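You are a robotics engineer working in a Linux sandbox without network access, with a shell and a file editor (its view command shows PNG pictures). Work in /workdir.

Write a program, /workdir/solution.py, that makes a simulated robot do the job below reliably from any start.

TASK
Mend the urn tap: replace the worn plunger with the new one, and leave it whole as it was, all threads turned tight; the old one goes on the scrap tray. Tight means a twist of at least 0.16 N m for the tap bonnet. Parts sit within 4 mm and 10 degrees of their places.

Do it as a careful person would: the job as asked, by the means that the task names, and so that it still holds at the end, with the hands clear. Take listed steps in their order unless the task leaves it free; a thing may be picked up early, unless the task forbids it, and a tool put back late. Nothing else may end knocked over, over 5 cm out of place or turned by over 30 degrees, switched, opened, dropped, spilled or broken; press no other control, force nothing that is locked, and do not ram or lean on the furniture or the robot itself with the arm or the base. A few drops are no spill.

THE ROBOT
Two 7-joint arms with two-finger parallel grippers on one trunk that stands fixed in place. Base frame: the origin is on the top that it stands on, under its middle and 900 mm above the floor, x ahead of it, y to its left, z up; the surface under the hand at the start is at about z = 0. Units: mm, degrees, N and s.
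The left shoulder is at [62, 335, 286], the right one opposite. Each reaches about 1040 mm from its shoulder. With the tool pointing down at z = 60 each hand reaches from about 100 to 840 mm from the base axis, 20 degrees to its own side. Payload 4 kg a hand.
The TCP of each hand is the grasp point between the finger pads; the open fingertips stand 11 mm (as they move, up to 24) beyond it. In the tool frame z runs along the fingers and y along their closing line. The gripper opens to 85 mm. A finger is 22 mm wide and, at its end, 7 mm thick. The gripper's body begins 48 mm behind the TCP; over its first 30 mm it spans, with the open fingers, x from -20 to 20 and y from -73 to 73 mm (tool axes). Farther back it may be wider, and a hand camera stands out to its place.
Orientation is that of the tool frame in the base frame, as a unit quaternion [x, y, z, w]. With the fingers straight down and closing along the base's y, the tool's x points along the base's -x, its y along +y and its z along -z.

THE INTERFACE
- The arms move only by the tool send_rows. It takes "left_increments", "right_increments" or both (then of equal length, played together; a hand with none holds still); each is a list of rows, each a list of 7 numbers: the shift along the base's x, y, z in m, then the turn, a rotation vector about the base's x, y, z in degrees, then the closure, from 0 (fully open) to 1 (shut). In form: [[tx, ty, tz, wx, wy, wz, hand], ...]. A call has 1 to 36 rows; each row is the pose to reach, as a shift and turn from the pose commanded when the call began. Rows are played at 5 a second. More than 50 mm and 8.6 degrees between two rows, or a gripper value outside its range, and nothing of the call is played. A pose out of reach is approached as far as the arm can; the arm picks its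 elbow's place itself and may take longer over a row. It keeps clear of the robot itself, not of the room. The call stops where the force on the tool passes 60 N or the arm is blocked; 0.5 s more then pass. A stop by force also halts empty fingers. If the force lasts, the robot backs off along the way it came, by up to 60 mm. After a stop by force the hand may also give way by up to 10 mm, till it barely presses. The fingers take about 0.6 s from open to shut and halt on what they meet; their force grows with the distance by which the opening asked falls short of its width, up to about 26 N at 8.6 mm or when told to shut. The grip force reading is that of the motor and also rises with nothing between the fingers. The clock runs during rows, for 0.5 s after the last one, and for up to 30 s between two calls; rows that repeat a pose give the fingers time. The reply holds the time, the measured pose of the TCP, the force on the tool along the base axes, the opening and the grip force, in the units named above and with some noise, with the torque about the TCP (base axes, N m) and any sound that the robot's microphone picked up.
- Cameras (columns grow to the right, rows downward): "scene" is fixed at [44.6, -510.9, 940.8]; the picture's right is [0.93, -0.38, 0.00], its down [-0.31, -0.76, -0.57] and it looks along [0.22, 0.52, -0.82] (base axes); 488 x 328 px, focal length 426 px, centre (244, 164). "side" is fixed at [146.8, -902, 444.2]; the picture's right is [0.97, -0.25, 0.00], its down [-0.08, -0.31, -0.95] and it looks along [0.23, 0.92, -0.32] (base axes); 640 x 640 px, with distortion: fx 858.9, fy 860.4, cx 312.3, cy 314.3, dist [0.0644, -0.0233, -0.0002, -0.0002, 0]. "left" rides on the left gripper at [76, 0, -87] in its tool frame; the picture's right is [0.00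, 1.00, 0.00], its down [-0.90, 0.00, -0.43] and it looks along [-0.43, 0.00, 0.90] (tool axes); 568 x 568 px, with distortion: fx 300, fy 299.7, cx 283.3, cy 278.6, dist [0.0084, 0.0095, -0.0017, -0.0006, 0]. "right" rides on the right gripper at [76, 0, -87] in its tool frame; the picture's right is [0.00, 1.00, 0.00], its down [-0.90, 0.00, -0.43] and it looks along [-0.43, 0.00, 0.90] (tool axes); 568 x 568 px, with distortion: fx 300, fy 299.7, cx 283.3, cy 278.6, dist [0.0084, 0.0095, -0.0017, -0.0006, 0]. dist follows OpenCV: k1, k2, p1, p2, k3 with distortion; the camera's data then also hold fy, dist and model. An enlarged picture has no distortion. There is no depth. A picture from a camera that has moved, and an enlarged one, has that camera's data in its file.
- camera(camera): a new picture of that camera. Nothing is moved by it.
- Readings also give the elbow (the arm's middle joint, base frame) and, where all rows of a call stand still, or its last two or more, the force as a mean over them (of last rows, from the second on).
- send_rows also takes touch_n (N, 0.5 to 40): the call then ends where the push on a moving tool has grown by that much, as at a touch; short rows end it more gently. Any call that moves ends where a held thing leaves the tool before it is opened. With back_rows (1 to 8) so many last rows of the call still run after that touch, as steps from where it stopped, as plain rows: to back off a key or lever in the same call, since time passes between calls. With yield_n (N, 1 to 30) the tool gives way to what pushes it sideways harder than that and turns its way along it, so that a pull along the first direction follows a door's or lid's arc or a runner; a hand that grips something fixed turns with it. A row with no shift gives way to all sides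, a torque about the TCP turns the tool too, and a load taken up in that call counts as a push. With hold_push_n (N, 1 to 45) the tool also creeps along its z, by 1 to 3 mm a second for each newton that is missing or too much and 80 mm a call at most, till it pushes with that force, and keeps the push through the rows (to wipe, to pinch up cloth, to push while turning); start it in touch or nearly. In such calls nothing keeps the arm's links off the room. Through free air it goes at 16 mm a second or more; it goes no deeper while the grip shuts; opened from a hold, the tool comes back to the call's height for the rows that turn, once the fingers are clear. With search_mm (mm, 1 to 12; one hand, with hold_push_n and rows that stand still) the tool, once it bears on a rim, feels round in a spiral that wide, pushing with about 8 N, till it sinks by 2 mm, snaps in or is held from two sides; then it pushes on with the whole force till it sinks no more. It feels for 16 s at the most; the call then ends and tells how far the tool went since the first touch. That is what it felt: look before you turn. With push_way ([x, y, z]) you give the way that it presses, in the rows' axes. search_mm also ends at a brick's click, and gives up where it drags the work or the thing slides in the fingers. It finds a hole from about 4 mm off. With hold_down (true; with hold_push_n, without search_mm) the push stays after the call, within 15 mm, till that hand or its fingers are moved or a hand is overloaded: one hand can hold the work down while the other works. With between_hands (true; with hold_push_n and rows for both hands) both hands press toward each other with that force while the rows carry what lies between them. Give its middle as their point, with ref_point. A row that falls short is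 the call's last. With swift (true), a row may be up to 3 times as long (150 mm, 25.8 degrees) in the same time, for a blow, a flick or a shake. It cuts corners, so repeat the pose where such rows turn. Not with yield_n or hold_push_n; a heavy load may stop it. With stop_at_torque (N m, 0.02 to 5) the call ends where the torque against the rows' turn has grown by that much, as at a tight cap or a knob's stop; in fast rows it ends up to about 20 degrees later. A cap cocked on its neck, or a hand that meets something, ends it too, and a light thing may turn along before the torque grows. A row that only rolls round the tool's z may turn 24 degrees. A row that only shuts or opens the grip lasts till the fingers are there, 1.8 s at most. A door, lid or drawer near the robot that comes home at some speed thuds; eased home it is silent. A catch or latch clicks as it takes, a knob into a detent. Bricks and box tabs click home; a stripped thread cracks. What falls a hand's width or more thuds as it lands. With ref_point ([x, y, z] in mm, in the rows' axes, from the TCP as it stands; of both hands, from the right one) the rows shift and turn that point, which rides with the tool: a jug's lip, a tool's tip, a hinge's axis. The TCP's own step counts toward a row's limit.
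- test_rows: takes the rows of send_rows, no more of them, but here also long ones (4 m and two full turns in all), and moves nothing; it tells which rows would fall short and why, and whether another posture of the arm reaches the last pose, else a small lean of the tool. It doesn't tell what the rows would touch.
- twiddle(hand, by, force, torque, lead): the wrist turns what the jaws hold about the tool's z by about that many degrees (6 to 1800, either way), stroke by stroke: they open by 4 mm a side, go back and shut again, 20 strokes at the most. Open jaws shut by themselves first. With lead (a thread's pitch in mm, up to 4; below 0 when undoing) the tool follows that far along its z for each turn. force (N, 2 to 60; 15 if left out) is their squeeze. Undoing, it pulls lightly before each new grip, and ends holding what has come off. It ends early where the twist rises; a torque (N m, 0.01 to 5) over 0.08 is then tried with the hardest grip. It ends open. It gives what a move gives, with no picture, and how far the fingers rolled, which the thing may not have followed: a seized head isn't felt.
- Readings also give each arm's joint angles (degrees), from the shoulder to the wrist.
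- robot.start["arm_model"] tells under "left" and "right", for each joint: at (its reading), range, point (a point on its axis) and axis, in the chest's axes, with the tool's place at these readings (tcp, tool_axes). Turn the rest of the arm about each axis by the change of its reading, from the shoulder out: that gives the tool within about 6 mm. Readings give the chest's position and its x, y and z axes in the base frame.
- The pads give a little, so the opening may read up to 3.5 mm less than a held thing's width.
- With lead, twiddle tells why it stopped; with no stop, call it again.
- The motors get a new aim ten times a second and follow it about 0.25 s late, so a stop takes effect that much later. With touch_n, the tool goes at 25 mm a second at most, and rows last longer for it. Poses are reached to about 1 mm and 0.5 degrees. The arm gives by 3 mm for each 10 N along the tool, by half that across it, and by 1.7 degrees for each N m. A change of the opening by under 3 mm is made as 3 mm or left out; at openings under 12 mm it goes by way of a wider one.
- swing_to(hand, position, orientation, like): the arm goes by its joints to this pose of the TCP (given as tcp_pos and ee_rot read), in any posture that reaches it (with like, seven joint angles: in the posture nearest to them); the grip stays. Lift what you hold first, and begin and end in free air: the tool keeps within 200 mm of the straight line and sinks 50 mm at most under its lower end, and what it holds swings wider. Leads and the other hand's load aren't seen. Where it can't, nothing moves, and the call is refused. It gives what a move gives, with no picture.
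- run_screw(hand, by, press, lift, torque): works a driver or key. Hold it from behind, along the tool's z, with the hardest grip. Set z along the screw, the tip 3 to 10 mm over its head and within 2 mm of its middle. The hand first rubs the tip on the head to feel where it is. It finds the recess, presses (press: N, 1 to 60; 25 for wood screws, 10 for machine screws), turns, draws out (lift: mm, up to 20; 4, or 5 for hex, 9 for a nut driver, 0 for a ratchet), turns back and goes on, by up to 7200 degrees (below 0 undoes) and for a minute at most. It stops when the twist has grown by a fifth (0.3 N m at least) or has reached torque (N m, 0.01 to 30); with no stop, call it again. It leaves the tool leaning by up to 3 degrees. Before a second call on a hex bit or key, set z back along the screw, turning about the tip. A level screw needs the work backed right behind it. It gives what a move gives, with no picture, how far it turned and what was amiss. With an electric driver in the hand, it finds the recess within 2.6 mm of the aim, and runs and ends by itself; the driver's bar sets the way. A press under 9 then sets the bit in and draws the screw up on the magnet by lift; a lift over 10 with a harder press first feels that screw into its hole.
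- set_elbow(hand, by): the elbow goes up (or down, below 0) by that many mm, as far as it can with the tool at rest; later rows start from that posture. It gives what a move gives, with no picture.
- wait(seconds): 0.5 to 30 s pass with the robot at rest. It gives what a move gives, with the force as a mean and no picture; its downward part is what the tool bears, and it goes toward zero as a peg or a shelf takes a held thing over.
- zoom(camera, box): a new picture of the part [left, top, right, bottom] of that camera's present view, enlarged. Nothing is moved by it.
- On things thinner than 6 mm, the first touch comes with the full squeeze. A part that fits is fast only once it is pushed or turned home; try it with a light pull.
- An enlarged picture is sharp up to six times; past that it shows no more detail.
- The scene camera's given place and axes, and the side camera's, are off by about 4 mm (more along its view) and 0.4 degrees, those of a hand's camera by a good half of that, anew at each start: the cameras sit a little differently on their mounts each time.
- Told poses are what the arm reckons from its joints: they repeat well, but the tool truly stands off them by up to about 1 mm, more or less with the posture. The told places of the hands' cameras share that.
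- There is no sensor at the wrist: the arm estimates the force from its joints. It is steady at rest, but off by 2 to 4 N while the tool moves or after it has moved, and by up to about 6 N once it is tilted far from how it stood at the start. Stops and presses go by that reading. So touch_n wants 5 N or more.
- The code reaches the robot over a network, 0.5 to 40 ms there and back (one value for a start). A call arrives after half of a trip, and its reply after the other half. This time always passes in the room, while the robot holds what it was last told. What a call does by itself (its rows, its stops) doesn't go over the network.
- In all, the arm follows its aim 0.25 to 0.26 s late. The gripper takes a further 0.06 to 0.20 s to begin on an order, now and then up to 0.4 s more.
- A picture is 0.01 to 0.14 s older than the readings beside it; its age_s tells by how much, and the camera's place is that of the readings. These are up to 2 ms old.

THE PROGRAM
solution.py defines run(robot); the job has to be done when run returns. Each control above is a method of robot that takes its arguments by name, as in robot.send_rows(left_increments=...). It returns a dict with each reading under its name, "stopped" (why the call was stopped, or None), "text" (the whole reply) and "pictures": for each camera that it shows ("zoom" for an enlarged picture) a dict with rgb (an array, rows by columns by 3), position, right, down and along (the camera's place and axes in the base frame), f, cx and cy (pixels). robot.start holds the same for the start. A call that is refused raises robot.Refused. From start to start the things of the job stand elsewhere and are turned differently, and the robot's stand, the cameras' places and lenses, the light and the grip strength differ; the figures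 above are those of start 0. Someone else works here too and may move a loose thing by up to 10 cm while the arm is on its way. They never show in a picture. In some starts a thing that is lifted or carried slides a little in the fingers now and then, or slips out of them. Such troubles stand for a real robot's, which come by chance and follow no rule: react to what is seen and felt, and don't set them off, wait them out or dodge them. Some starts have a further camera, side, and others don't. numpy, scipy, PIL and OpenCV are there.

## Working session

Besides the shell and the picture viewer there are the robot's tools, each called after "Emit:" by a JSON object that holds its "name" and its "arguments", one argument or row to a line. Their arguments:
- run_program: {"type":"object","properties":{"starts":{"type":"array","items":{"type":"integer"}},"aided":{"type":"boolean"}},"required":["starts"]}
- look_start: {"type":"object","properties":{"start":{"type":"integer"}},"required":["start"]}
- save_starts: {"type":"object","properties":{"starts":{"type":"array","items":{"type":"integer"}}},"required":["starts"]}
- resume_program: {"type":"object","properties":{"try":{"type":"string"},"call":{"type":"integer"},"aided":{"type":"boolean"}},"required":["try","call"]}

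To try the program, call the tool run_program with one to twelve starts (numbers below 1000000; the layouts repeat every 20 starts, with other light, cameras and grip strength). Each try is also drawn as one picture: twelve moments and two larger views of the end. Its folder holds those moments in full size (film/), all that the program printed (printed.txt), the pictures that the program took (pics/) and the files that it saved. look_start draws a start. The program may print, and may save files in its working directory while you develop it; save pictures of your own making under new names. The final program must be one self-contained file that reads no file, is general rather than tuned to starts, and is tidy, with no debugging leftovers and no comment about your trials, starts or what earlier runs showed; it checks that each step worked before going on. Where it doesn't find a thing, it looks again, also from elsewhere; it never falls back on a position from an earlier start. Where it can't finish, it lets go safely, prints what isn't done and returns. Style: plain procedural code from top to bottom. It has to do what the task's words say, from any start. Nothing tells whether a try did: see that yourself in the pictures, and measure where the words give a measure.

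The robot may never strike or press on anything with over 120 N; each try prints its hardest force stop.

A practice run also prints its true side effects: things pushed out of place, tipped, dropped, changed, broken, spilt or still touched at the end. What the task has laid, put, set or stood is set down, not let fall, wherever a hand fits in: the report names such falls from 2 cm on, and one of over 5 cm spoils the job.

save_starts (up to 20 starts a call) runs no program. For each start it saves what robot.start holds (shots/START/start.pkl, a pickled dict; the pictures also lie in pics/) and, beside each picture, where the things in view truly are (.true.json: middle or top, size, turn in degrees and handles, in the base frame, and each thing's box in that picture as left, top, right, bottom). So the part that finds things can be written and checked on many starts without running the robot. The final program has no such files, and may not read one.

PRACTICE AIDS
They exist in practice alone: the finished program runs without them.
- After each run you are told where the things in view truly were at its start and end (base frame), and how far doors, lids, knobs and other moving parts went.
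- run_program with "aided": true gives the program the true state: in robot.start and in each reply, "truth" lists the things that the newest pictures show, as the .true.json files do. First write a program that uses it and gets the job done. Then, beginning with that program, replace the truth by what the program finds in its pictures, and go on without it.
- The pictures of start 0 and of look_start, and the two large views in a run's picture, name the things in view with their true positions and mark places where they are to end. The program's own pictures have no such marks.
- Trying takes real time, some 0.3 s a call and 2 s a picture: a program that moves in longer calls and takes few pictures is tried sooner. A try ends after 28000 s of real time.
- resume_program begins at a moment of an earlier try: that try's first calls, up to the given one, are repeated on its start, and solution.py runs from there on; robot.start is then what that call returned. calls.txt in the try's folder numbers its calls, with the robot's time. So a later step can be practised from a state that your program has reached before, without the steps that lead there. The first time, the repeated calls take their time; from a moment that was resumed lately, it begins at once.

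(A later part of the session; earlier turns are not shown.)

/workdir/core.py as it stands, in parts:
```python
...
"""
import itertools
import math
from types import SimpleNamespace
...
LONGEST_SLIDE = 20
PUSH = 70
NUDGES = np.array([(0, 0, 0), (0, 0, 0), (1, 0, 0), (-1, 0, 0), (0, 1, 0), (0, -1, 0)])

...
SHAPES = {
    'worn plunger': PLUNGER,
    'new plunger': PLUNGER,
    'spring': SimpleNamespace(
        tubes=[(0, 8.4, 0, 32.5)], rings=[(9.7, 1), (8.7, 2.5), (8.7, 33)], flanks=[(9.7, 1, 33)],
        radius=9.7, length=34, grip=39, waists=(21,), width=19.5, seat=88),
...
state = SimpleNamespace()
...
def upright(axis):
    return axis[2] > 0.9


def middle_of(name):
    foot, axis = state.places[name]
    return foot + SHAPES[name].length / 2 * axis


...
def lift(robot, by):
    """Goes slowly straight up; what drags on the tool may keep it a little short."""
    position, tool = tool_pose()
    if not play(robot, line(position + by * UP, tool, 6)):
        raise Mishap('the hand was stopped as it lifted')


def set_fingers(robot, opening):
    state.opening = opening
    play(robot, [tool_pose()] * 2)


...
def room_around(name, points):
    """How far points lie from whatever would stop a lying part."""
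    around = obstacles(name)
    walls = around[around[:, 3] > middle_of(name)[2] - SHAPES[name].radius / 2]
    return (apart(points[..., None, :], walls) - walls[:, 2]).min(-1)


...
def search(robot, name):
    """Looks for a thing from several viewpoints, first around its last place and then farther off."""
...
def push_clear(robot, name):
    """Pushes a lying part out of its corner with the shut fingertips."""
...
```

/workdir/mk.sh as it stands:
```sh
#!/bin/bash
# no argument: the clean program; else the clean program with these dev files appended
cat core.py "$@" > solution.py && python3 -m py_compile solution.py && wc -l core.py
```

```bash
cd /workdir && sed -n 860,1280p core.py
```

```text
        score *= (orange > 0.12) == (name == 'worn plunger')
    return score, foot, axis


def settle(name, foot, axis):
    """Notes a place that was worked out from afar, put right by what the thing must be resting on."""
    shape = SHAPES[name]
    floors = np.array([TRAY_FLOOR * any(on_tray(tray, foot) for tray in state.trays), TAP_PLATE, shape.seat])
    if name == 'spring' and not upright(axis):
        middle, axis = foot + shape.length / 2 * axis, direction(azimuth(axis))
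        foot, floors = middle - shape.length / 2 * axis, floors + shape.radius
    if (upright(axis) or name == 'spring') and abs(floors - foot[2]).min() < 6:
        foot = at_height(foot, floors[abs(floors - foot[2]).argmin()])
    if name == 'neck' or upright(axis) and foot[2] > 55:
        relocate('neck', at_height(foot, 0), UP)
    elif name == 'new plunger' and upright(axis) and 'spares' in state.trays and on_tray('spares', foot):
        state.places['holder'] = foot, UP
    if name != 'neck':
        state.places[name] = foot, axis


def search(robot, name):
    """Looks for a thing from several viewpoints, first around its last place and then farther off."""
    last, side, found = at_height(middle_of(name), 0), SIDE[state.hand], []
    centres = [centre for centre in last + grid(200, 200) if -30 < centre[0] < 650 and abs(centre[1]) < 560]
    centres.sort(key=lambda centre: apart(centre, last))
    while centres:
        centre, pics = centres.pop(0), []
        for viewpoint in VIEWPOINTS:
            travel(robot, np.array(viewpoint) + [0, side * np.clip(side * centre[1] / 2, 0, 100), 0], facing(0))
            pics.append(look(robot, centre + 40 * UP, 150))
        found += [refine(pics, name, *guess) for guess in guesses(pics, name, centre)]
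        score, foot, axis = max(found, key=lambda guess: guess[0])
        if score > min(0.4 + 0.015 * state.mishaps, 0.5):
            if apart(foot, centre) < 100:
                break
            centres.insert(0, at_height(foot, 0))
    if not found or score < 0.3:
        raise Mishap('the %s is not to be found' % name)
    settle(name, foot, axis)


def calibrate(robot):
    """Works out how the hand's camera really sits, from views of the bonnet from several sides."""
    hand, views = state.hand, []
    for twist, height in ((0, 280), (-85, 228), (0, 228), (85, 228)):
        foot = state.places['bonnet'][0]
        travel(robot, at_height(foot, height), facing(middle_heading() + twist))
        pic = look(robot, foot + 50 * UP, 48)
        seen = match(pic, 'bonnet', 15, 6)
        if seen is None:
            raise Mishap('the bonnet is not where it was')
        rim = fit(pic, 'bonnet', seen, UP, [4, 4, 8, 0.01, 0.01, 0.01])[0] + 52 * UP
        views.append((pic, (rim - pic['position']) @ pic['tool']))

    def misfit(values):
        rim, shift, tilt = at_height(values, SHAPES['bonnet'].seat + 52), values[2:5], values[5:]
        errors = [((rim - pic['position']) @ pic['tool'] - shift - turn(tilt) @ seen) / 0.2 for pic, seen in views]
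        return np.concatenate(errors + [shift / 3, tilt / 0.2])

    result = least_squares(misfit, np.r_[foot[:2], np.zeros(6)])
    if abs(result.fun).max() > 8:
        raise Mishap('the views of the bonnet disagree')
    shift, tilt = state.mounts[hand]
    state.mounts[hand] = shift + result.x[2:5], tilt + result.x[5:]
    relocate('bonnet', at_height(result.x, SHAPES['bonnet'].seat), UP)


def read_lever(robot):
    """Measures from straight above how the bonnet's lever heads; its end nearer to the last heading counts."""
    top, tool = state.places['bonnet'][0] + SHAPES['bonnet'].length * UP, facing(-90 * SIDE[state.hand])
    travel(robot, at_height(top - tool @ CAMERA_AT, max(200, top[2] + 50)), tool)
    pic, offsets = look(robot, top, 25), grid(14, 0.2)
    red = offsets[is_red(sample(pic['rgb'], project(pic, top + offsets))), :2]
    if not 100 < len(red) * 0.2 ** 2 < 180:
        raise Mishap('the bonnet is not where it was')
    (xx, xy), (_, yy) = np.cov(red.T)
    state.lever += wrap(math.degrees(math.atan2(2 * xy, xx - yy)) / 2 - state.lever, 180)


def find_bracket(robot):
    """The tap's bracket stands square to the lever, on the side where its brass nut shows."""
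    pic, yellow = look(robot), {}
    for heading in (state.lever - 90, state.lever + 90):
        nut = at_height(state.places['neck'][0], 85) + 65 * direction(heading)
        colours = sample(pic['log'], project(pic, nut + grid(8, 1)))
        yellow[heading] = np.percentile(colours[:, 1] - colours[:, 2], 90)
    state.bracket = max(yellow, key=yellow.get)


def get_ready(robot):
    """Finds the things, calibrates both hand cameras and notes how the tap stands."""
    for _ in range(3):
        try:
            find_things(robot)
            for hand in ('right', 'left'):
                take_over(robot, hand)
                calibrate(robot)
            read_lever(robot)
            state.lever_home = state.lever
            find_bracket(robot)
            return
        except Mishap as mishap:
            print('Looking again:', mishap)
    raise Unfinished('the things of the job were not made out')


# Handling the parts

def middle_heading():
    """The heading over the tap from which the wrist can turn about as far either way."""
    return bearing(state.hand, state.places['neck'][0]) / 2


def roll(robot, by, pitch=0.0, step=15):
    """Turns the tool about the tap's axis, following a thread of that pitch."""
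    centre, (position, tool) = state.places['neck'][0], tool_pose()
    angles = np.linspace(0, by, math.ceil(abs(by) / step) + 1)[1:]
    poses = [(centre + turn(angle * UP) @ (position - centre) + angle / 360 * pitch * UP, turn(angle * UP) @ tool)
             for angle in angles]
    if not play(robot, poses):
        raise Mishap('the hand was stopped while it turned')


def grip(robot, name):
    opening = state.opening
    set_fingers(robot, 0)
    if abs(reading('finger_gap') - SHAPES[name].width) > 4:
        set_fingers(robot, opening)
        raise Mishap('the fingers did not close on the %s' % name)
    (foot, axis), (position, tool) = state.places[name], tool_pose()
    state.held, state.hold = name, ((foot - position) @ tool * [1, 0, 1], unit(axis @ tool * [1, 0, 1]))


def release(robot):
    name, state.held = state.held, None
    set_fingers(robot, SHAPES[name].width + 17)


def turn_back(robot, heading, height):
    """Lets go of the bonnet, which now sits at that height, and turns the fingers around it to the heading."""
    release(robot)
    roll(robot, heading - middle_heading() - wrap(heading_of(tool_pose()[1]) - middle_heading()), step=22)
    state.places['bonnet'] = at_height(state.places['neck'][0], height), UP
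    move(robot, *pose_for(upright_hold('bonnet', 0), *state.places['bonnet'], heading))


def unscrew(robot):
    """Turns the bonnet off its thread, stroke by stroke, till it follows a light pull."""
    height = state.places['bonnet'][0][2]
    for _ in range(12):
        roll(robot, STROKE, THREAD_PITCH)
        height += STROKE / 360 * THREAD_PITCH
        if height > THREAD_TOP + 0.3:
            position = tool_pose()[0]
            if not feel(robot, position + 9 * UP, 9, step=1.5):
                return
            move(robot, position)
        turn_back(robot, middle_heading() - STROKE / 2, min(height, THREAD_TOP))
        grip(robot, 'bonnet')
    raise Mishap('the bonnet does not come off its thread')


def screw_down(robot):
    """Turns the bonnet most of the way down its thread, and then tightens it by torque."""
    height, left = THREAD_TOP, THREAD_LENGTH - 60
    by, step = min(90, wrap(heading_of(tool_pose()[1]) - middle_heading()) + 120), 7.5
    while True:
        roll(robot, -by, THREAD_PITCH, step)
        height, left = height - by / 360 * THREAD_PITCH, left - by
        turn_back(robot, middle_heading() + (STROKE / 2 if left > 1 else 30), height)
        if left <= 1:
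            break
        grip(robot, 'bonnet')
        by, step = min(STROKE, left), 15
    for _ in range(3):
        reply = note(robot.twiddle(hand=state.hand, by=240, force=30, lead=THREAD_PITCH, torque=TIGHTENING_TORQUE))
        if 'torque asked for' in (reply['stopped'] or ''):
            state.places['bonnet'] = seat_of('bonnet'), UP
            return
    raise Mishap('the bonnet did not come tight')


def press_home(robot):
    """Presses on the new plunger's stem with the shut fingertips till it sits on its seat."""
    name = 'new plunger'
    hover(robot, name, tool_pose())
    set_fingers(robot, 0)
    home = at_height(state.places[name][0], PLUNGER.seat + PLUNGER.length + fingertip(0))
    move(robot, at_height(home, tool_pose()[0][2] - 10), facing(heading_of(tool_pose()[1])))
    touched = feel(robot, home - 32 * UP, 32, step=2)
    proud = tool_pose()[0][2] - home[2]
    state.places[name] = at_height(state.places['neck'][0], PLUNGER.seat + max(proud, 0)), UP
    move(robot, tool_pose()[0] + 10 * UP)
    set_fingers(robot, PLUNGER.width + 20)
    if not touched or abs(proud) > 2.5:
        raise Mishap('the new plunger does not go home in the tap')
    state.places[name] = seat_of(name), UP


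def hover(robot, name, pose):
    """Brings the open fingers over a part, where the camera has it in view."""
    top = max(foot[2] + SHAPES[other].length * max(axis[2], 0) + SHAPES[other].radius * (1 - axis[2])
              for other, (foot, axis) in state.places.items() if apart(foot, state.places[name][0]) < 6)
    travel(robot, at_height(pose[0], top + 45), pose[1])


def line_up(robot, name, hold, headings):
    """Looks at a part from over it, again while that changes its place much; gives the pose in which to grip it."""
    pose = best_pose(state.hand, name, hold, *state.places[name], headings)[0]
    for _ in range(3):
        hover(robot, name, pose)
        if not sight(robot, 'neck' if name == 'spring' and in_tap(name) else name):
            raise Mishap('the %s is not where it was' % name)
        pose = best_pose(state.hand, name, hold, *state.places[name], [heading_of(pose[1])])[0]
        if apart(pose[0], tool_pose()[0]) < 4:
            break
    return pose


def pick(robot, name, goal):
    """Looks closely at a part, grips it and lifts it clear."""
    standing, screwed = upright(state.places[name][1]), name == 'bonnet' and in_tap(name)
    hand, hold = ('left', upright_hold(name, 0)) if screwed else choose_grip(name, goal)
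    take_over(robot, hand)
    state.opening, headings = opening_for(name, state.places[name][1]), range(0, 360, 15)
    if name == 'bonnet' and standing:
        read_lever(robot)
        if screwed:
            headings = [middle_heading() - STROKE / 2]
        elif goal == 'tap':
            headings = middle_heading() + state.lever - state.lever_home + np.arange(-90, 91, 15)
    position, tool = line_up(robot, name, hold, headings)
    move(robot, at_height(position, tool_pose()[0][2] - 10), tool)
    if not feel(robot, position, 9, step=5 if standing else 3):
        move(robot, position, tool)
    elif standing or tool_pose()[0][2] - position[2] > 4:
        raise Mishap('the fingers met something over the %s' % name)
    else:
        move(robot, tool_pose()[0] + 2 * UP)
    grip(robot, name)
    if screwed:
        unscrew(robot)
    lift(robot, 45 if in_tap(name) else 25)


def set_down(robot, stop):
    """Lowers the held part on to the scrap tray or a free spot till it is felt to rest there, and lets go."""
    name = state.held
    foot, axis = best_place(state.hand, name, state.hold, spots_for(name, stop))[0]
    position, tool = best_pose(state.hand, name, state.hold, foot, axis)[0]
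    travel(robot, position + 55 * UP, tool)
    sight_in_hand(robot)
    if stop == 'scrap tray' and not over_scrap_tray(robot, name):
        raise Mishap('the scrap tray is not where it was')
    position, tool = pose_for(state.hold, foot, axis, heading_of(tool))
    move(robot, position + 35 * UP, tool)
    touched = feel(robot, position - 8 * UP, 7)
    if not touched or state.places[name][0][2] > foot[2] + LONGEST_SLIDE:
        raise Mishap('the %s found no footing' % name)
    state.places[name] = at_height(state.places[name][0], foot[2]), axis
    release(robot)


def put_in_tap(robot):
    """Lines the held part up with the tap and lowers it into it, or on to its thread."""
    name, stem_top = state.held, PLUNGER.seat + PLUNGER.length
    guide, mouth, lowest, highest, force = {
        'new plunger': ('neck', 100, PLUNGER.seat - 4, 88, 30),
        'spring': ('new plunger', stem_top + 12, SHAPES['spring'].seat - 8, SHAPES['spring'].seat + LONGEST_SLIDE, 8),
        'bonnet': ('neck', stem_top, THREAD_TOP - 8, THREAD_TOP + 3.5, 8)}[name]
    heading = heading_of(best_pose(state.hand, name, state.hold, seat_of(name), UP)[0][1])
    if name == 'bonnet':
        heading = heading_of(tool_pose()[1]) + state.lever_home - state.lever
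    for attempt, nudge in enumerate(NUDGES):
        aside = (SHAPES[name].radius + 12) * direction(heading)
        travel(robot, *pose_for(state.hold, at_height(state.places['neck'][0] - aside, mouth + 20), UP, heading))
        if not sight(robot, guide):
            search(robot, 'neck')
            continue
        if not sight_in_hand(robot) and attempt > 0:
            break
        position, tool = pose_for(state.hold, at_height(state.places['neck'][0], mouth + 12) + nudge, UP, heading)
        move(robot, position, tool)
        touched = feel(robot, position + (lowest - mouth - 12) * UP, force, step=3)
        sight_in_hand(robot, sway=0)
        height = state.places[name][0][2]
        if height < highest and (touched or name == 'new plunger'):
            state.places[name] = at_height(state.places['neck'][0], height), UP
            return
        lift(robot, position[2] + 10 - tool_pose()[0][2])
    raise Mishap('the %s does not go into its place in the tap' % name)


def carry(robot, name, goal):
    """Takes a part to its goal, or a stage nearer to it; True if it is then there.

    A part that is still in the fingers after it failed to go into the tap is set down, to be gripped afresh.
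    """
    if state.held:
        stop = 'table' if goal == 'tap' else goal
    else:
        pick(robot, name, goal)
        stop = next_stop(goal, state.hold)
    if stop != 'tap':
        set_down(robot, stop)
        return stop == goal and (goal == 'scrap tray' or upright(state.places[name][1]))
    put_in_tap(robot)
    if name == 'bonnet':
        screw_down(robot)
    elif name == 'spring':
        state.places[name] = seat_of(name), UP
        release(robot)
    else:
        release(robot)
        press_home(robot)
    return True


def confirm(robot, name, pose):
    """Looks from over a pose whether a part has stayed where it was let go of."""
    before = dict(state.places)
    hover(robot, name, pose)
    if not sight(robot, name) or apart(state.places[name][0], before[name][0]) > 4.5 and in_tap(name):
        raise Mishap('the %s has not stayed in its place' % name)
    if in_tap(name):
        state.places = before


def push_clear(robot, name):
    """Pushes a lying part out of its corner with the shut fingertips."""
    hand, (position, tool), way = choose_push(name)
    take_over(robot, hand)
    state.opening = 0
    travel(robot, position + 35 * UP, tool)
    if feel(robot, position, 8):
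        raise Mishap('the fingers met something beside the %s' % name)
    feel(robot, position + way, 12)
    lift(robot, 35)


def recover(robot, name):
    """Frees the hand after a mishap, and looks where the part and the trays now are."""
    if state.held == 'bonnet' and in_tap(name) and state.places[name][0][2] < THREAD_TOP + 3:
        release(robot)
    if not state.held:
        set_fingers(robot, SHAPES[name].width + 20)
    lift(robot, np.clip(cruise_height() - tool_pose()[0][2], 0, 60))
    straighten(robot)
    if not state.held:
        state.opening = 0
        search(robot, name)
        if state.mishaps % 2 == 0 and not upright(state.places[name][1]) and room_around(name, middle_of(name)) < 50:
            push_clear(robot, name)
            search(robot, name)
    for viewpoint in VIEWPOINTS[::-1]:
        survey(robot, viewpoint)


def bring(robot, name, goal):
    """Takes a part to the tap, the scrap tray or a free spot on the table, and sees that it has stayed there."""
    state.mishaps, lost = 0, False
    for _ in range(14):
        try:
            if lost:
                recover(robot, name)
            if goal == 'scrap tray' and state.mishaps > 3 and not state.held and on_tray('scrap', middle_of(name)):
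                return
            lost, there = False, carry(robot, name, goal)
            confirm(robot, name, tool_pose())
            if there and goal == 'scrap tray' and not over_scrap_tray(robot, name):
                raise Mishap('the %s is not on the scrap tray' % name)
            if there:
                return
        except (Mishap, robot.Refused) as mishap:
            print('Trying again:', mishap)
            state.mishaps, lost = state.mishaps + 1, True
    raise Unfinished('the %s could not be brought to the %s' % (name, goal))


def withdraw(robot):
    """Sets down what the hand still holds, and takes the hand clear."""
    try:
        if state.held and not in_tap(state.held):
            set_down(robot, 'table')
    except (Mishap, robot.Refused) as mishap:
        print('Letting go here:', mishap)
    try:
        if state.held:
            feel(robot, at_height(tool_pose()[0], 10), 7)
            release(robot)
        park(robot)
    except (Mishap, robot.Refused) as mishap:
        print('The hand stays where it is:', mishap)


def run(robot):
    vars(state).update(
        readings=dict(robot.start), hand='left', opening=85, held=None, hold=None,
        bias={hand: np.zeros(3) for hand in SIDE}, mounts={hand: (np.zeros(3), np.zeros(3)) for hand in SIDE},
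        places={}, trays={}, bare=None, busy=None, clutter=None, lever=0, lever_home=0, bracket=0,
        mishaps=0, chance=np.random.default_rng(0))
    steps = [('bonnet', 'table'), ('spring', 'table'), ('worn plunger', 'scrap tray'),
             ('new plunger', 'tap'), ('spring', 'tap'), ('bonnet', 'tap')]
    try:
        clear_arms(robot)
        get_ready(robot)
        while steps:
            bring(robot, *steps[0])
            steps.pop(0)
    except (Unfinished, Mishap, robot.Refused) as reason:
        print('Stopped, as %s. Not done: %s.' % (reason, ', '.join('%s to the %s' % step for step in steps)))
    withdraw(robot)
```

```bash
cd /workdir && cp core.py tmp/core_v7_push.py && python3 - <<'EOF'
import re
s = open('core.py').read()
def cut(s, name):
    m = re.search(r'^def %s\(.*?(?=^def |^# )' % name, s, re.S | re.M)
    return s[:m.start()] + s[m.end():]
for n in ('room_around', 'choose_push', 'push_clear'):
    s = cut(s, n)
s = s.replace('import itertools\n', '').replace('PUSH = 70\n', '')
old = """        if state.mishaps % 2 == 0 and not upright(state.places[name][1]) and room_around(name, middle_of(name)) < 50:
            push_clear(robot, name)
            search(robot, name)
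"""
assert old in s
s = s.replace(old, '')
old = """    if not state.held:
        set_fingers(robot, SHAPES[name].width + 20)
    lift(robot, np.clip"""
assert old in s
s = s.replace(old, """    if not state.held and state.opening == 0:
        set_fingers(robot, SHAPES[name].width + 17)
    lift(robot, np.clip""")
open('core.py', 'w').write(s)
EOF
diff tmp/core_v6.py core.py; awk 'length>120' core.py; python3 -m pyflakes core.py 2>&1 | head; cat dev.py; cat dev_bad.py; cat chk.py; cat lg.sh
```

```text
444c444
<     """Goes up, across and down again."""
---
>     """Goes up and across, and feels its way down again."""
450a451,452
>     if position[2] < min(height, tool_pose()[0][2]) - 15 and feel(robot, position, 15, step=5):
>         raise Mishap('the hand met something on its way down')
550c552,553
<     return reach + max(0, 15 - room) / 2 + 100 * (room < -4) + 30 * hand_over_clutter + 200 * arm_over_clutter
---
>     tightness = max(0, 15 - room) / 2 + (room < -4) * (84 - 4 * room)
>     return reach + tightness + 30 * hand_over_clutter + 200 * arm_over_clutter
702,703c705,719
< def sight_in_hand(robot):
<     """Measures how the part sits in the fingers, as it may have slid.
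---
> def match_in_hand(pic, name, foot, axis, sway):
>     """Fits a held part into a picture; it may have slid, and less likely shifted or swung on the pads by up to sway."""
>     closing, pads, found = pic['tool'][:, 1], pic['tcp'] + 10 * pic['tool'][:, 2], []
>     aside, slide = np.mgrid[-sway:sway + 1, -25:25:0.5].reshape(2, -1)
>     shifts = np.outer(aside, np.cross(closing, UP)) + np.outer(slide, UP)
>     for swing in np.arange(-1.5 * sway, 1.5 * sway + 1):
>         swung, way = pads + turn(3 * swing * closing) @ (foot - pads), turn(3 * swing * closing) @ axis
>         scores = scan(pic, name, swung, way, shifts, 0.6) - 0.004 * abs(slide) - 0.06 * np.sqrt(abs(aside) + abs(swing))
>         found.append((scores.max(), swung + shifts[scores.argmax()], way))
>     _, foot, axis = max(found, key=lambda guess: guess[0])
>     return fit(pic, name, foot, axis, [0.5, 0.4, 2, 0.3, 1.5, 0.1], pic['tool'])
> 
> 
> def sight_in_hand(robot, sway=8):
>     """Measures how the part sits in the fingers; False if that is not clear.
707c723
<     name, (foot, axis) = state.held, state.places[state.held]
---
>     name = state.held
709c725
<         return
---
>         return True
711,714c727
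<     shifts = np.arange(-25, 25, 0.5)[:, None] * UP
<     scores = scan(pic, name, foot, axis, shifts, 0.6) - 0.004 * abs(shifts[:, 2])
<     spread = [0.3, 0.4, 2, 0.3, 1, 0.1] if abs(lean_of(state.hold)) < 32 else [1.5, 0.4, 2, 1, 4, 1]
<     foot, axis, share = fit(pic, name, foot + shifts[scores.argmax()], axis, spread, pic['tool'])
---
>     foot, axis, share = match_in_hand(pic, name, *state.places[name], sway)
717a731
>     return share > 0.7
1021a1036,1048
> def line_up(robot, name, hold, headings):
>     """Looks at a part from over it, again while that changes its place much; gives the pose in which to grip it."""
>     pose = best_pose(state.hand, name, hold, *state.places[name], headings)[0]
>     for _ in range(3):
>         hover(robot, name, pose)
>         if not sight(robot, 'neck' if name == 'spring' and in_tap(name) else name):
>             raise Mishap('the %s is not where it was' % name)
>         pose = best_pose(state.hand, name, hold, *state.places[name], [heading_of(pose[1])])[0]
>         if apart(pose[0], tool_pose()[0]) < 4:
>             break
>     return pose
> 
> 
1034,1038c1061
<     pose = best_pose(hand, name, hold, *state.places[name], headings)[0]
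<     hover(robot, name, pose)
<     if not sight(robot, 'neck' if name == 'spring' and in_tap(name) else name):
<         raise Mishap('the %s is not where it was' % name)
<     position, tool = best_pose(hand, name, hold, *state.places[name], [heading_of(pose[1])])[0]
---
>     position, tool = line_up(robot, name, hold, headings)
1080c1103
<     for nudge in NUDGES:
---
>     for attempt, nudge in enumerate(NUDGES):
1086c1109,1110
<         sight_in_hand(robot)
---
>         if not sight_in_hand(robot) and attempt > 0:
>             break
1090c1114
<         sight_in_hand(robot)
---
>         sight_in_hand(robot, sway=0)
1095c1119
<         lift(robot, mouth + 20 - height)
---
>         lift(robot, position[2] + 10 - tool_pose()[0][2])
1100,1101c1124,1130
<     """Takes a part to its goal, or a stage nearer to it; True if it is then there."""
<     if not state.held:
---
>     """Takes a part to its goal, or a stage nearer to it; True if it is then there.
> 
>     A part that is still in the fingers after it failed to go into the tap is set down, to be gripped afresh.
>     """
>     if state.held:
>         stop = 'table' if goal == 'tap' else goal
>     else:
1103c1132
<     stop = next_stop(goal, state.hold)
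---
>         stop = next_stop(goal, state.hold)
1133,1134c1162,1163
<     if not state.held:
<         set_fingers(robot, SHAPES[name].width + 20)
---
>     if not state.held and state.opening == 0:
>         set_fingers(robot, SHAPES[name].width + 17)
python3.13: No module named pyflakes


# ---------------- dev harness ----------------
import builtins, json, traceback, time as _time, functools
np.set_printoptions(suppress=True, linewidth=220, precision=2)
_log = open('log.txt', 'w')
D = {'n': 0, 'truth': {}, 't': 0, 'calls': 0}
TN = {'bonnet': 'tap bonnet', 'spring': 'tap spring'}
def L(*a): builtins.print('%3d %5.1f' % (D['calls'], D['t']), *a, file=_log, flush=True)
class Spy:
    def __init__(s, robot): s._r = robot; s.start = robot.start; s.Refused = robot.Refused
    def __getattr__(s, name):
        def call(**kw):
            kw = INJECT(s, name, kw) or kw
            r = getattr(s._r, name)(**kw); D['calls'] += 1
            D['t'] = r.get('time', D['t']); D['last_truth'] = r.get('truth')
            for t in r.get('truth', []): D['truth'][t['name']] = t
            h = state.hand
            if r.get('stopped') or name == 'twiddle' or 'sound' in r:
                L('   stop', name, r[h+'_tcp_pos'], 'F', r[h+'_contact_force'], 'g', r[h+'_finger_gap'], (r['stopped'] or '')[:130], r.get('sound', ''), r.get('fingers rolled', ''))
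            return r
        return call
def INJECT(spy, name, kw): return None
def terr(name, foot):
    t = D['truth'].get(TN.get(name, name))
    if not t: return ''
    return 'true-est %s tilt %s yaw %s' % ((np.array(t['centre'])-foot-state.places.get(name, (0, UP))[1]*SHAPES[name].length/2).round(1), t['tilt'], t['yaw'])
def _wrap(fname, after):
    f = globals()[fname]
    def g(*a, **k):
        r = f(*a, **k); after(r, *a, **k); return r
    globals()[fname] = g
def _look(pic, *a, **k):
    D['n'] += 1; pic['n'] = D['n']
    raw = D['raw']
    d = {k: (v.tolist() if hasattr(v, 'tolist') else v) for k, v in raw.items() if k != 'rgb'}
    d.update(hand=state.hand, gap=float(pic['gap']), mount=np.array(state.mounts[state.hand]).tolist(), truth=D.get('last_truth'), held=state.held,
             places={k: np.array(v).tolist() for k, v in state.places.items()})
    json.dump(d, open('p%03d.json' % D['n'], 'w')); cv2.imwrite('p%03d.png' % D['n'], pic['rgb'][:, :, ::-1])
_wrap('look', _look)
_wrap('prepare', lambda r, pic, *a: D.update(raw=pic))
_wrap('scan', lambda r, *a, **k: D.update(score=r.max()))
def _fit(r, pic, name, foot, axis, *a, **k):
    L('  fit p%03d' % pic['n'], name, r[0], 'axis', r[1][:2].round(3)*57.3, 'share %.2f scan %.2f' % (r[2], D.get('score', 0)), terr(name, r[0]))
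    im = pic['rgb'][:, :, ::-1].copy()
    for u, v in outline(pic, name, r[0], r[1])[1]: cv2.circle(im, (int(u*16), int(v*16)), 12, (255, 128, 0), -1, cv2.LINE_AA, 4)
    cv2.imwrite('o%03d.jpg' % pic['n'], im)
_wrap('fit', _fit)
_wrap('calibrate', lambda r, *a: L('calibrated', state.hand, *state.mounts[state.hand], state.places['bonnet'][0]))
_wrap('read_lever', lambda r, *a: L('lever', round(state.lever, 1), terr('bonnet', state.places['bonnet'][0])))
_wrap('choose_grip', lambda r, name, *a: L('choose', name, r[0], 'hold', r[1][0], round(lean_of(r[1]))))
_wrap('find_bracket', lambda r, *a: L('bracket', wrap(state.bracket), wrap(state.bracket-90-D['truth'].get('urn tap body', {}).get('yaw', 0)), 'clutter', len(state.clutter)))

_wrap('search', lambda r, robot, name, *a: L('FOUND', name, *state.places[name], terr(name, state.places[name][0])))
_wrap('press_home', lambda r, *a: L('pressed'))
_wrap('survey', lambda r, *a: L('survey', {k: v[0].mean(0).round() for k, v in state.trays.items()}))
_wrap('sight_in_hand', lambda r, *a, **k: state.held != 'spring' and L('  hold', state.hold[0], round(lean_of(state.hold), 1)))
_wrap('pick', lambda r, robot, name, *a: L('picked', name, state.hand, 'hold', state.hold[0], 'gap', reading('finger_gap'), 'gripN', reading('gripper_force'), 'F', reading('contact_force'), 'j', reading('joint angles').round()))
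_wrap('feel', lambda r, robot, p, force, **k: L('  feel', force, r, 'tcp', tool_pose()[0], 'miss', tool_pose()[0]-p, 'F', reading('contact_force'), state.places[state.held][0] if state.held else ''))
_wrap('play', lambda r, robot, poses, **k: L('     play', len(poses), (tool_pose()[0]-poses[-1][0]).round(2), turn_between(poses[-1][1], tool_pose()[1]).round(1), k, state.readings['text'][-400:] if 'search_mm' in k else '') if 'search_mm' in k else None)
_wrap('bring', lambda r, robot, name, goal: L('BROUGHT', name, goal))
_Mishap_init = Mishap.__init__
def _mi(s, *a): L('!! MISHAP', *a); _Mishap_init(s, *a)
Mishap.__init__ = _mi
def print(*a): L('PRINT', *a); builtins.print(*a)
_run = run
def run(robot):
    try: _run(Spy(robot))
    except Exception as e:
        L(traceback.format_exc()); builtins.print('EXC', repr(e)[:100])
        if POST:
            try: POST(Spy(robot))
            except Exception as e: L(traceback.format_exc())
    L('END', {k: (v['centre'], v['yaw'], v['tilt']) for k, v in D['truth'].items() if 'plunger' in k or 'tap b' in k or 'spring' in k})

POST = None

# practice only: spoils the believed hold of the first spring (or new plunger) bound for the tap
B = {'done': False}
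def _spoil(r, robot, name, goal):
    which = 'spring' if round(D['truth']['scrap tray']['yaw']) % 2 else 'new plunger'
    if not B['done'] and goal == 'tap' and name == which:
        B['done'] = True
        state.hold = state.hold[0] + [5 if name == 'spring' else 7, 0, 0], state.hold[1]; L('SLIP hold spoiled', name)
_wrap('pick', _spoil)
import sys,glob,re,ast,numpy as np
for d in sorted(glob.glob('runs/'+sys.argv[1]+'*')):
    t=open(d+'/log.txt').read()
    end=ast.literal_eval(re.search(r'END (.*)',t).group(1))
    fits=[(float(a)+float(b),n) for n,a,b in re.findall(r'fit p\d+ ([a-z ]+) \[.*share ([\d.]+) scan (-?[\d.]+)',t)]
    shares=sorted((float(a),n) for n,a in re.findall(r'fit p\d+ ([a-z ]+) \[.*share ([\d.]+) scan',t))
    b=np.array(end['tap bonnet'][0]); off=lambda n:(np.array(end[n][0])-b*[1,1,0]).astype(int).tolist()+[end[n][2]]
    print(d[9:],'pl',off('new plunger'),'sp',off('tap spring'),'bz',b[2],'dyaw',(end['tap bonnet'][1]-end['urn tap body'][1]+180)%360-180,'worn z',end['worn plunger'][0][2],
          '| low %.2f %s'%min(fits),'| feels30',t.count('feel 30'),'feels8',t.count('feel 8'),'mishaps',t.count('MISHAP'),'tight',t.count('torque asked for'))
#!/bin/bash
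# lg.sh try-prefix : mishaps and finds of each run
for d in runs/$1*; do echo "== $d"; grep "SLIP\|MISHAP\|FOUND\|Traceback\|Error\|leant\|choose.*[49]0$" $d/log.txt | cut -c1-130 | uniq -f2 | head -${2:-14}; done
```

```bash
cd /workdir && ./mk.sh dev.py
```

```text
1226 core.py
```

Emit:
{"name": "run_program", "arguments": {
  "starts": [300,301,302,303,304,305,306,307,308,309],
  "aided": true
}}

```text
start 300: the program ran to its end; ended at 437 s after 276 calls; force stops 0; side effects: none; picture: runs/034_start300/film.png
truly, at the start (base frame, mm): urn tap body middle [239.0, -68.0, 50.0], turned -77.0 degrees; new plunger middle [267.0, 158.0, 40.0], turned -91.0 degrees; tap bonnet middle [225.0, -71.0, 135.0], turned -77.0 degrees; scrap tray middle [281.0, -260.0, 15.0], turned 36.0 degrees; chopping board middle [650.0, -320.0, 7.0], turned 90.0 degrees; spares tray middle [267.0, 178.0, 9.0], turned -91.0 degrees; urn tap leaflet middle [662.0, 120.0, 133.0], turned -85.0 degrees; tea towel middle [549.0, -680.0, 3.0], its own corners [[661.0, -770.0, 1.0], [662.0, -764.0, 3.0], [654.0, -765.0, 5.0], [651.0, -768.0, 6.0]], 26% lying open
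truly, at the end (base frame, mm): urn tap body middle [239.0, -68.0, 50.0], turned -77.0 degrees; new plunger middle [224.0, -71.0, 102.0], turned -121.0 degrees; tap bonnet middle [224.0, -71.0, 135.0], turned -78.0 degrees; worn plunger middle [283.0, -266.0, 40.0], turned -77.0 degrees; scrap tray middle [281.0, -260.0, 15.0], turned 36.0 degrees

start 301: the program ran to its end; ended at 436 s after 274 calls; force stops 0; side effects: none; picture: runs/034_start301/film.png
truly, at the start (base frame, mm): urn tap body middle [299.0, 75.0, 50.0], turned -51.0 degrees; new plunger middle [336.0, 312.0, 40.0], turned -71.0 degrees; tap bonnet middle [287.0, 66.0, 135.0], turned -51.0 degrees; scrap tray middle [205.0, -153.0, 15.0], turned 4.0 degrees; urn tap leaflet middle [603.0, 302.0, 133.0], turned -84.0 degrees; spares tray middle [330.0, 331.0, 9.0], turned -71.0 degrees
truly, at the end (base frame, mm): urn tap body middle [298.0, 75.0, 50.0], turned -51.0 degrees; new plunger middle [287.0, 66.0, 102.0], turned -116.0 degrees; tap spring middle [286.0, 66.0, 105.0], turned -44.0 degrees; tap bonnet middle [287.0, 66.0, 135.0], turned -51.0 degrees; worn plunger middle [204.0, -153.0, 40.0], turned -86.0 degrees; scrap tray middle [205.0, -153.0, 15.0], turned 4.0 degrees
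truly, parts that move: label drawer slides from 0 (shut) to 240 (open) mm: 0 at the start, 0 to 0 on the way, 0 at the end; scoop drawer slides from 0 (shut) to 240 (open) mm: 0 at the start, 0 to 0 on the way, 0 at the end

start 302: the program ran to its end; ended at 463 s after 278 calls; force stops 0; side effects: none; picture: runs/034_start302/film.png
truly, at the start (base frame, mm): urn tap body middle [172.0, -56.0, 50.0], turned -88.0 degrees; new plunger middle [269.0, 114.0, 40.0], turned -70.0 degrees; tap bonnet middle [157.0, -57.0, 135.0], turned -88.0 degrees; scrap tray middle [278.0, -262.0, 15.0], turned -76.0 degrees; urn tap leaflet middle [586.0, 77.0, 133.0], turned -106.0 degrees; chopping board middle [600.0, -420.0, 7.0], turned 90.0 degrees; spares tray middle [262.0, 133.0, 9.0], turned -70.0 degrees
truly, at the end (base frame, mm): urn tap body middle [172.0, -56.0, 50.0], turned -88.0 degrees; new plunger middle [157.0, -57.0, 102.0], turned -100.0 degrees; tap bonnet middle [157.0, -57.0, 135.0], turned -88.0 degrees; worn plunger middle [277.0, -258.0, 40.0], turned -88.0 degrees; scrap tray middle [278.0, -263.0, 15.0], turned -76.0 degrees
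truly, parts that move: label drawer slides from 0 (shut) to 240 (open) mm: 0 at the start, 0 to 0 on the way, 0 at the end

start 303: the program ran to its end; ended at 449 s after 278 calls; force stops 0; side effects: none; picture: runs/034_start303/film.png
truly, at the start (base frame, mm): urn tap body middle [332.0, 26.0, 50.0], turned -27.0 degrees; new plunger middle [303.0, 257.0, 40.0], turned -65.0 degrees; tap bonnet middle [326.0, 12.0, 135.0], turned -27.0 degrees; scrap tray middle [223.0, -196.0, 15.0], turned 78.0 degrees; spares tray middle [294.0, 275.0, 9.0], turned -65.0 degrees; urn tap leaflet middle [626.0, 151.0, 133.0], turned -89.0 degrees; chopping board middle [650.0, -270.0, 7.0], turned 90.0 degrees
truly, at the end (base frame, mm): urn tap body middle [332.0, 26.0, 50.0], turned -27.0 degrees; new plunger middle [326.0, 12.0, 102.0], turned -95.0 degrees; tap bonnet middle [326.0, 12.0, 135.0], turned -27.0 degrees; worn plunger middle [219.0, -200.0, 40.0], turned -56.0 degrees; scrap tray middle [223.0, -196.0, 15.0], turned 78.0 degrees
truly, parts that move: label drawer slides from 0 (shut) to 240 (open) mm: 0 at the start, 0 to 0 on the way, 0 at the end; utensil drawer slides from 0 (shut) to 368 (open) mm: 0 at the start, 0 to 0 on the way, 0 at the end; scoop drawer slides from 0 (shut) to 240 (open) mm: 0 at the start, 0 to 0 on the way, 0 at the end

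start 304: the program ran to its end; ended at 458 s after 279 calls; force stops 0; side effects: none; picture: runs/034_start304/film.png
truly, at the start (base frame, mm): urn tap body middle [382.0, -81.0, 50.0], turned -134.0 degrees; new plunger middle [274.0, 161.0, 40.0], turned -88.0 degrees; tap bonnet middle [371.0, -71.0, 135.0], turned -134.0 degrees; scrap tray middle [311.0, -298.0, 15.0], turned -78.0 degrees; urn tap leaflet middle [622.0, 112.0, 133.0], turned -96.0 degrees; spares tray middle [273.0, 181.0, 9.0], turned -88.0 degrees; chopping board middle [650.0, -370.0, 7.0], turned 90.0 degrees
truly, at the end (base frame, mm): urn tap body middle [382.0, -81.0, 50.0], turned -134.0 degrees; new plunger middle [371.0, -71.0, 102.0], turned -103.0 degrees; tap bonnet middle [371.0, -71.0, 135.0], turned -132.0 degrees; worn plunger middle [310.0, -298.0, 40.0], turned -164.0 degrees; scrap tray middle [311.0, -298.0, 15.0], turned -78.0 degrees

start 305: the program ran to its end; ended at 473 s after 292 calls; force stops 0; side effects: none; picture: runs/034_start305/film.png
truly, at the start (base frame, mm): urn tap body middle [156.0, 67.0, 50.0], turned -68.0 degrees; new plunger middle [244.0, 219.0, 40.0], turned -98.0 degrees; tap bonnet middle [142.0, 61.0, 135.0], turned -68.0 degrees; scrap tray middle [255.0, -182.0, 15.0], turned 95.0 degrees; urn tap leaflet middle [496.0, 171.0, 133.0], turned -102.0 degrees; spares tray middle [247.0, 239.0, 9.0], turned -98.0 degrees
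truly, at the end (base frame, mm): urn tap body middle [155.0, 67.0, 50.0], turned -68.0 degrees; new plunger middle [142.0, 61.0, 102.0], turned -97.0 degrees; tap bonnet middle [141.0, 61.0, 135.0], turned -69.0 degrees; worn plunger middle [255.0, -185.0, 40.0], turned -67.0 degrees; scrap tray middle [255.0, -182.0, 15.0], turned 95.0 degrees; tea towel middle [499.0, -680.0, 3.0], its own corners [[611.0, -770.0, 1.0], [612.0, -764.0, 3.0], [604.0, -765.0, 5.0], [601.0, -768.0, 6.0]], 26% lying open

start 306: the program ran to its end; ended at 451 s after 280 calls; force stops 0; side effects: none; picture: runs/034_start306/film.png
truly, at the start (base frame, mm): urn tap body middle [175.0, -22.0, 50.0], turned -59.0 degrees; new plunger middle [300.0, 196.0, 40.0], turned -95.0 degrees; tap bonnet middle [162.0, -30.0, 135.0], turned -59.0 degrees; scrap tray middle [234.0, -255.0, 15.0], turned -16.0 degrees; urn tap leaflet middle [582.0, 157.0, 133.0], turned -108.0 degrees; spares tray middle [302.0, 215.0, 9.0], turned -95.0 degrees; chopping board middle [600.0, -320.0, 7.0], turned 90.0 degrees
truly, at the end (base frame, mm): urn tap body middle [175.0, -22.0, 50.0], turned -59.0 degrees; new plunger middle [162.0, -30.0, 102.0], turned -141.0 degrees; tap bonnet middle [162.0, -30.0, 135.0], turned -63.0 degrees; worn plunger middle [231.0, -256.0, 40.0], turned -59.0 degrees; scrap tray middle [234.0, -255.0, 15.0], turned -16.0 degrees; tea towel middle [499.0, -680.0, 3.0], its own corners [[611.0, -770.0, 1.0], [612.0, -764.0, 3.0], [604.0, -765.0, 5.0], [601.0, -768.0, 6.0]], 26% lying open

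start 307: the program ran to its end; ended at 399 s after 245 calls; force stops 0; side effects: none; picture: runs/034_start307/film.png
truly, at the start (base frame, mm): urn tap body middle [364.0, -88.0, 50.0], turned -129.0 degrees; new plunger middle [300.0, 116.0, 40.0], turned -97.0 degrees; tap bonnet middle [352.0, -79.0, 135.0], turned -129.0 degrees; scrap tray middle [251.0, -319.0, 15.0], turned 57.0 degrees; urn tap leaflet middle [628.0, 120.0, 133.0], turned -73.0 degrees; chopping board middle [650.0, -420.0, 7.0], turned 90.0 degrees; spares tray middle [302.0, 136.0, 9.0], turned -97.0 degrees
truly, at the end (base frame, mm): urn tap body middle [363.0, -88.0, 50.0], turned -129.0 degrees; new plunger middle [301.0, 118.0, 40.0], turned -98.0 degrees; tap spring middle [352.0, -79.0, 105.0], turned -129.0 degrees; tap bonnet middle [320.0, 172.0, 53.0], turned 117.0 degrees; worn plunger middle [352.0, -79.0, 102.0], turned -129.0 degrees; scrap tray middle [251.0, -319.0, 15.0], turned 57.0 degrees
Trying again: the bonnet is no longer in the fingers
Trying again: row 1 steps farther than a row can; nothing moved
Trying again: it found no way there; nothing moved
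Trying again: it found no way there; nothing moved
Trying again: it found no way there; nothing moved
Trying again: it found no way there; nothing moved
Trying again: it found no way there; nothing moved
Trying again: it found no way there; nothing moved
Trying again: it found no way there; nothing moved
Trying again: it found no way there; nothing moved
Trying again: it found no way there; nothing moved
Trying again: it found no way there; nothing moved
Trying again: it found no way there; nothing moved
Stopped, as the bonnet could not be brought to the table. Not done: bonnet to the table, spring to the table, worn plunger to the scrap tray, new plunger to the tap, spring to the tap, bonnet to the tap.
Letting go here: the hand does not reach there

start 308: the program ran to its end; ended at 459 s after 280 calls; force stops 0; side effects: none; picture: runs/034_start308/film.png
truly, at the start (base frame, mm): urn tap body middle [272.0, -8.0, 50.0], turned -43.0 degrees; new plunger middle [211.0, 165.0, 40.0], turned -99.0 degrees; tap bonnet middle [261.0, -19.0, 135.0], turned -43.0 degrees; scrap tray middle [214.0, -297.0, 15.0], turned 110.0 degrees; urn tap leaflet middle [560.0, 81.0, 133.0], turned -97.0 degrees; spares tray middle [214.0, 185.0, 9.0], turned -99.0 degrees; chopping board middle [550.0, -370.0, 7.0], turned 90.0 degrees
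truly, at the end (base frame, mm): urn tap body middle [272.0, -9.0, 50.0], turned -43.0 degrees; new plunger middle [261.0, -20.0, 102.0], turned -113.0 degrees; tap spring middle [263.0, -20.0, 105.0], turned -43.0 degrees; tap bonnet middle [261.0, -20.0, 135.0], turned -44.0 degrees; worn plunger middle [214.0, -298.0, 40.0], turned -58.0 degrees; scrap tray middle [214.0, -297.0, 15.0], turned 110.0 degrees; tea towel middle [449.0, -730.0, 3.0], its own corners [[561.0, -820.0, 1.0], [562.0, -814.0, 3.0], [554.0, -815.0, 5.0], [551.0, -818.0, 6.0]], 26% lying open
truly, parts that move: utensil drawer slides from 0 (shut) to 368 (open) mm: 0 at the start, 0 to 0 on the way, 0 at the end

start 309: the program ran to its end; ended at 444 s after 278 calls; force stops 0; side effects: none; picture: runs/034_start309/film.png
truly, at the start (base frame, mm): urn tap body middle [174.0, 18.0, 50.0], turned -58.0 degrees; new plunger middle [216.0, 253.0, 40.0], turned -107.0 degrees; tap bonnet middle [161.0, 11.0, 135.0], turned -58.0 degrees; scrap tray middle [199.0, -196.0, 15.0], turned 148.0 degrees; urn tap leaflet middle [512.0, 221.0, 133.0], turned -81.0 degrees; spares tray middle [222.0, 272.0, 9.0], turned -107.0 degrees; chopping board middle [550.0, -270.0, 7.0], turned 90.0 degrees
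truly, at the end (base frame, mm): urn tap body middle [174.0, 18.0, 50.0], turned -58.0 degrees; new plunger middle [161.0, 10.0, 102.0], turned -107.0 degrees; tap spring middle [160.0, 11.0, 105.0], turned -32.0 degrees; tap bonnet middle [161.0, 11.0, 135.0], turned -60.0 degrees; worn plunger middle [196.0, -198.0, 40.0], turned -58.0 degrees; scrap tray middle [199.0, -196.0, 15.0], turned 148.0 degrees; tea towel middle [449.0, -630.0, 3.0], its own corners [[561.0, -721.0, 1.0], [562.0, -714.0, 3.0], [553.0, -716.0, 5.0], [551.0, -719.0, 6.0]], 26% lying open
truly, parts that move: label drawer slides from 0 (shut) to 240 (open) mm: 0 at the start, 0 to 0 on the way, 0 at the end; scoop drawer slides from 0 (shut) to 240 (open) mm: 0 at the start, 0 to 0 on the way, 0 at the end
```

```bash
cd /workdir && python3 chk.py 034 2>&1 | cut -c1-200; grep -v "^.*  fit p" runs/034_start307/log.txt | cut -c1-220 | sed -n 1,80p
```

```text
start300 pl [0, 0, 102, 0] sp [0, 0, 105, 0] bz 135.0 dyaw -1.0 worn z 40.0 | low 1.03 bonnet | feels30 1 feels8 2 mishaps 0 tight 1
start301 pl [0, 0, 102, 0] sp [-1, 0, 105, 0] bz 135.0 dyaw 0.0 worn z 40.0 | low 1.09 bonnet | feels30 1 feels8 2 mishaps 0 tight 1
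start302 pl [0, 0, 102, 0] sp [-1, 1, 105, 0] bz 135.0 dyaw 0.0 worn z 40.0 | low 1.02 bonnet | feels30 1 feels8 2 mishaps 0 tight 1
start303 pl [0, 0, 102, 1] sp [0, -1, 105, 1] bz 135.0 dyaw 0.0 worn z 40.0 | low 0.99 worn plunger | feels30 1 feels8 2 mishaps 0 tight 1
start304 pl [0, 0, 102, 0] sp [0, 0, 105, 0] bz 135.0 dyaw 2.0 worn z 40.0 | low 1.04 bonnet | feels30 1 feels8 2 mishaps 0 tight 1
start305 pl [1, 0, 102, 1] sp [0, 1, 105, 1] bz 135.0 dyaw -1.0 worn z 40.0 | low 1.04 bonnet | feels30 2 feels8 2 mishaps 0 tight 1
start306 pl [0, 0, 102, 0] sp [0, 1, 105, 0] bz 135.0 dyaw -4.0 worn z 40.0 | low 1.09 bonnet | feels30 1 feels8 2 mishaps 0 tight 1
start307 pl [-19, -54, 40, 0] sp [32, -251, 105, 0] bz 53.0 dyaw -114.0 worn z 102.0 | low 1.18 bonnet | feels30 0 feels8 0 mishaps 2 tight 0
start308 pl [0, 0, 102, 0] sp [2, 0, 105, 0] bz 135.0 dyaw -1.0 worn z 40.0 | low 0.99 bonnet | feels30 1 feels8 2 mishaps 0 tight 1
start309 pl [0, -1, 102, 0] sp [-1, 0, 105, 0] bz 135.0 dyaw -2.0 worn z 40.0 | low 1.05 worn plunger | feels30 1 feels8 2 mishaps 0 tight 1
 10  27.5 survey {'scrap': array([ 255., -316.,   15.]), 'spares': array([304., 136.,   9.])}
 27  51.5 calibrated right [ 0.12 -0.18 -2.12] [-0.04 -0.07  0.  ] [350.99 -79.56  90.  ]
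 42  76.4 calibrated left [ 0.44 -0.83 -5.84] [-0.19 -0.03  0.01] [351.68 -78.62  90.  ]
 46  82.8 lever 51.8 true-est [ 0.3 -0.4  0. ] tilt 0 yaw -129.0
 48  83.9 bracket -38.16962719315063 0.8303728068493683 clutter 105
 51  85.7 lever 51.8 true-est [ 0.3 -0.4  0. ] tilt 0 yaw -129.0
 57  93.2   feel 9 False tcp [351.48 -78.27 140.35] miss [-0.23  0.47  0.35] F [ 0.7 -0.3  2.7] 
 91 158.7   feel 9 False tcp [351.08 -78.77 157.45] miss [-0.7 -0.8  0.7] F [-0.2 -0.7 -0.5] [351.15 -79.05 107.28]
 92 160.8 picked bonnet left hold [ 0.03 -0.   50.17] gap 40.7 gripN 35.1 F [ 0.1 -0.1 -1.2] j [  69.   32.   24.   85.  -14.   66. -100.]
 94 165.8    stop send_rows [209.7, -48.9, 212.7] F [1.2, -0.5, 0.6] g 16.6 stopped in row 18 (left hand): the held thing left the tool; the commanded pose is now the measured one  
 94 165.8 !! MISHAP the bonnet is no longer in the fingers
 94 165.8 PRINT Trying again: the bonnet is no longer in the fingers
144 255.9 FOUND bonnet [311.9   58.17  23.34] [ 0.97 -0.23 -0.07] true-est [ 0.4 -0.7  0.8] tilt 90 yaw -103.0
147 266.5 survey {'scrap': array([ 251., -320.,   15.]), 'spares': array([303., 137.,   9.])}
150 271.4 survey {'scrap': array([ 251., -320.,   15.]), 'spares': array([303., 137.,   9.])}
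153 275.3 survey {'scrap': array([ 253., -322.,   15.]), 'spares': array([303., 138.,   9.])}
153 275.3 choose bonnet left hold [-38.     0.     7.45] 90
155 284.9   feel 15 False tcp [348.76  48.95  91.48] miss [-0.5  -0.24 -0.08] F [-0.2  0.6 -0.2] 
160 291.6   feel 9 False tcp [348.45  49.29  30.84] miss [ 0.72 -0.24  2.72] F [-1.  -0.6  7.5] 
163 295.7 picked bonnet left hold [-38.82  -0.    12.45] gap 41.4 gripN 34.6 F [-1.3 -0.2 -2.2] j [ 17.  44. -39. 110.  36.  43. -64.]
167 306.5   feel 15 False tcp [221.15 -15.71  89.84] miss [ 0.26 -0.33  0.6 ] F [-0.2 -0.1  1.1] [202.13 -49.56  77.42]
170 308.4   hold [-39.57  -0.19  11.32] 87.5
172 312.1    stop send_rows [222.0, -13.8, 33.0] F [-1.3, 0.5, -1.2] g 41.4 stopped in row 11 (left hand): the force on the tool changed by as much as was asked; the commanded pose now lies on the row's lin  
172 312.1   feel 7 True tcp [221.34 -13.63  33.3 ] miss [-0.28  0.75  9.98] F [-1.3  0.5 -1.2] [201.37 -48.28  23.54]
176 315.6 choose bonnet left hold [24.69  0.   41.81] -40
180 328.9   feel 15 False tcp [215.37  -2.2   88.37] miss [ 0.36 -0.29 -0.03] F [-1.2 -1.5  1.8] 
185 335.4   feel 9 False tcp [214.03  -0.49  30.32] miss [0.14 0.35 0.66] F [-1.8 -2.4  3.1] 
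188 339.0 picked bonnet left hold [24.98  0.   42.04] gap 40.7 gripN 34.6 F [ 0.1 -2.8 -1. ] j [  7.  52. -24. 132. 101. -31.  -3.]
190 347.1 PRINT Trying again: row 1 steps farther than a row can; nothing moved
193 351.2 PRINT Trying again: it found no way there; nothing moved
196 353.4 PRINT Trying again: it found no way there; nothing moved
199 355.6 PRINT Trying again: it found no way there; nothing moved
202 357.8 PRINT Trying again: it found no way there; nothing moved
205 360.2 PRINT Trying again: it found no way there; nothing moved
208 362.7 PRINT Trying again: it found no way there; nothing moved
211 364.9 PRINT Trying again: it found no way there; nothing moved
214 367.1 PRINT Trying again: it found no way there; nothing moved
217 369.3 PRINT Trying again: it found no way there; nothing moved
220 371.5 PRINT Trying again: it found no way there; nothing moved
223 373.7 PRINT Trying again: it found no way there; nothing moved
223 373.7 PRINT Stopped, as the bonnet could not be brought to the table. Not done: bonnet to the table, spring to the table, worn plunger to the scrap tray, new plunger to the tap, spring to the tap, bonnet to the tap.
226 376.6 !! MISHAP the hand does not reach there
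226 376.6 PRINT Letting go here: the hand does not reach there
230 393.2    stop send_rows [326.0, 189.7, 70.0] F [-1.5, -0.4, 1.3] g 40.3 stopped in row 12 (left hand): the force on the tool changed by as much as was asked; the commanded pose now lies on the row's lin  
230 393.2   feel 7 True tcp [325.63 190.41  70.12] miss [ 0.    0.5  60.12] F [-1.5 -0.4  1.3] [326.58 189.7   21.24]
233 399.1 END {'urn tap body': ([363.0, -88.0, 50.0], -129.0, 0), 'new plunger': ([301.0, 118.0, 40.0], -98.0, 0), 'tap bonnet': ([320.0, 172.0, 53.0], 117.0, 16), 'tap spring': ([352.0, -79.0, 105.0], -129.0, 0), 'worn 
```

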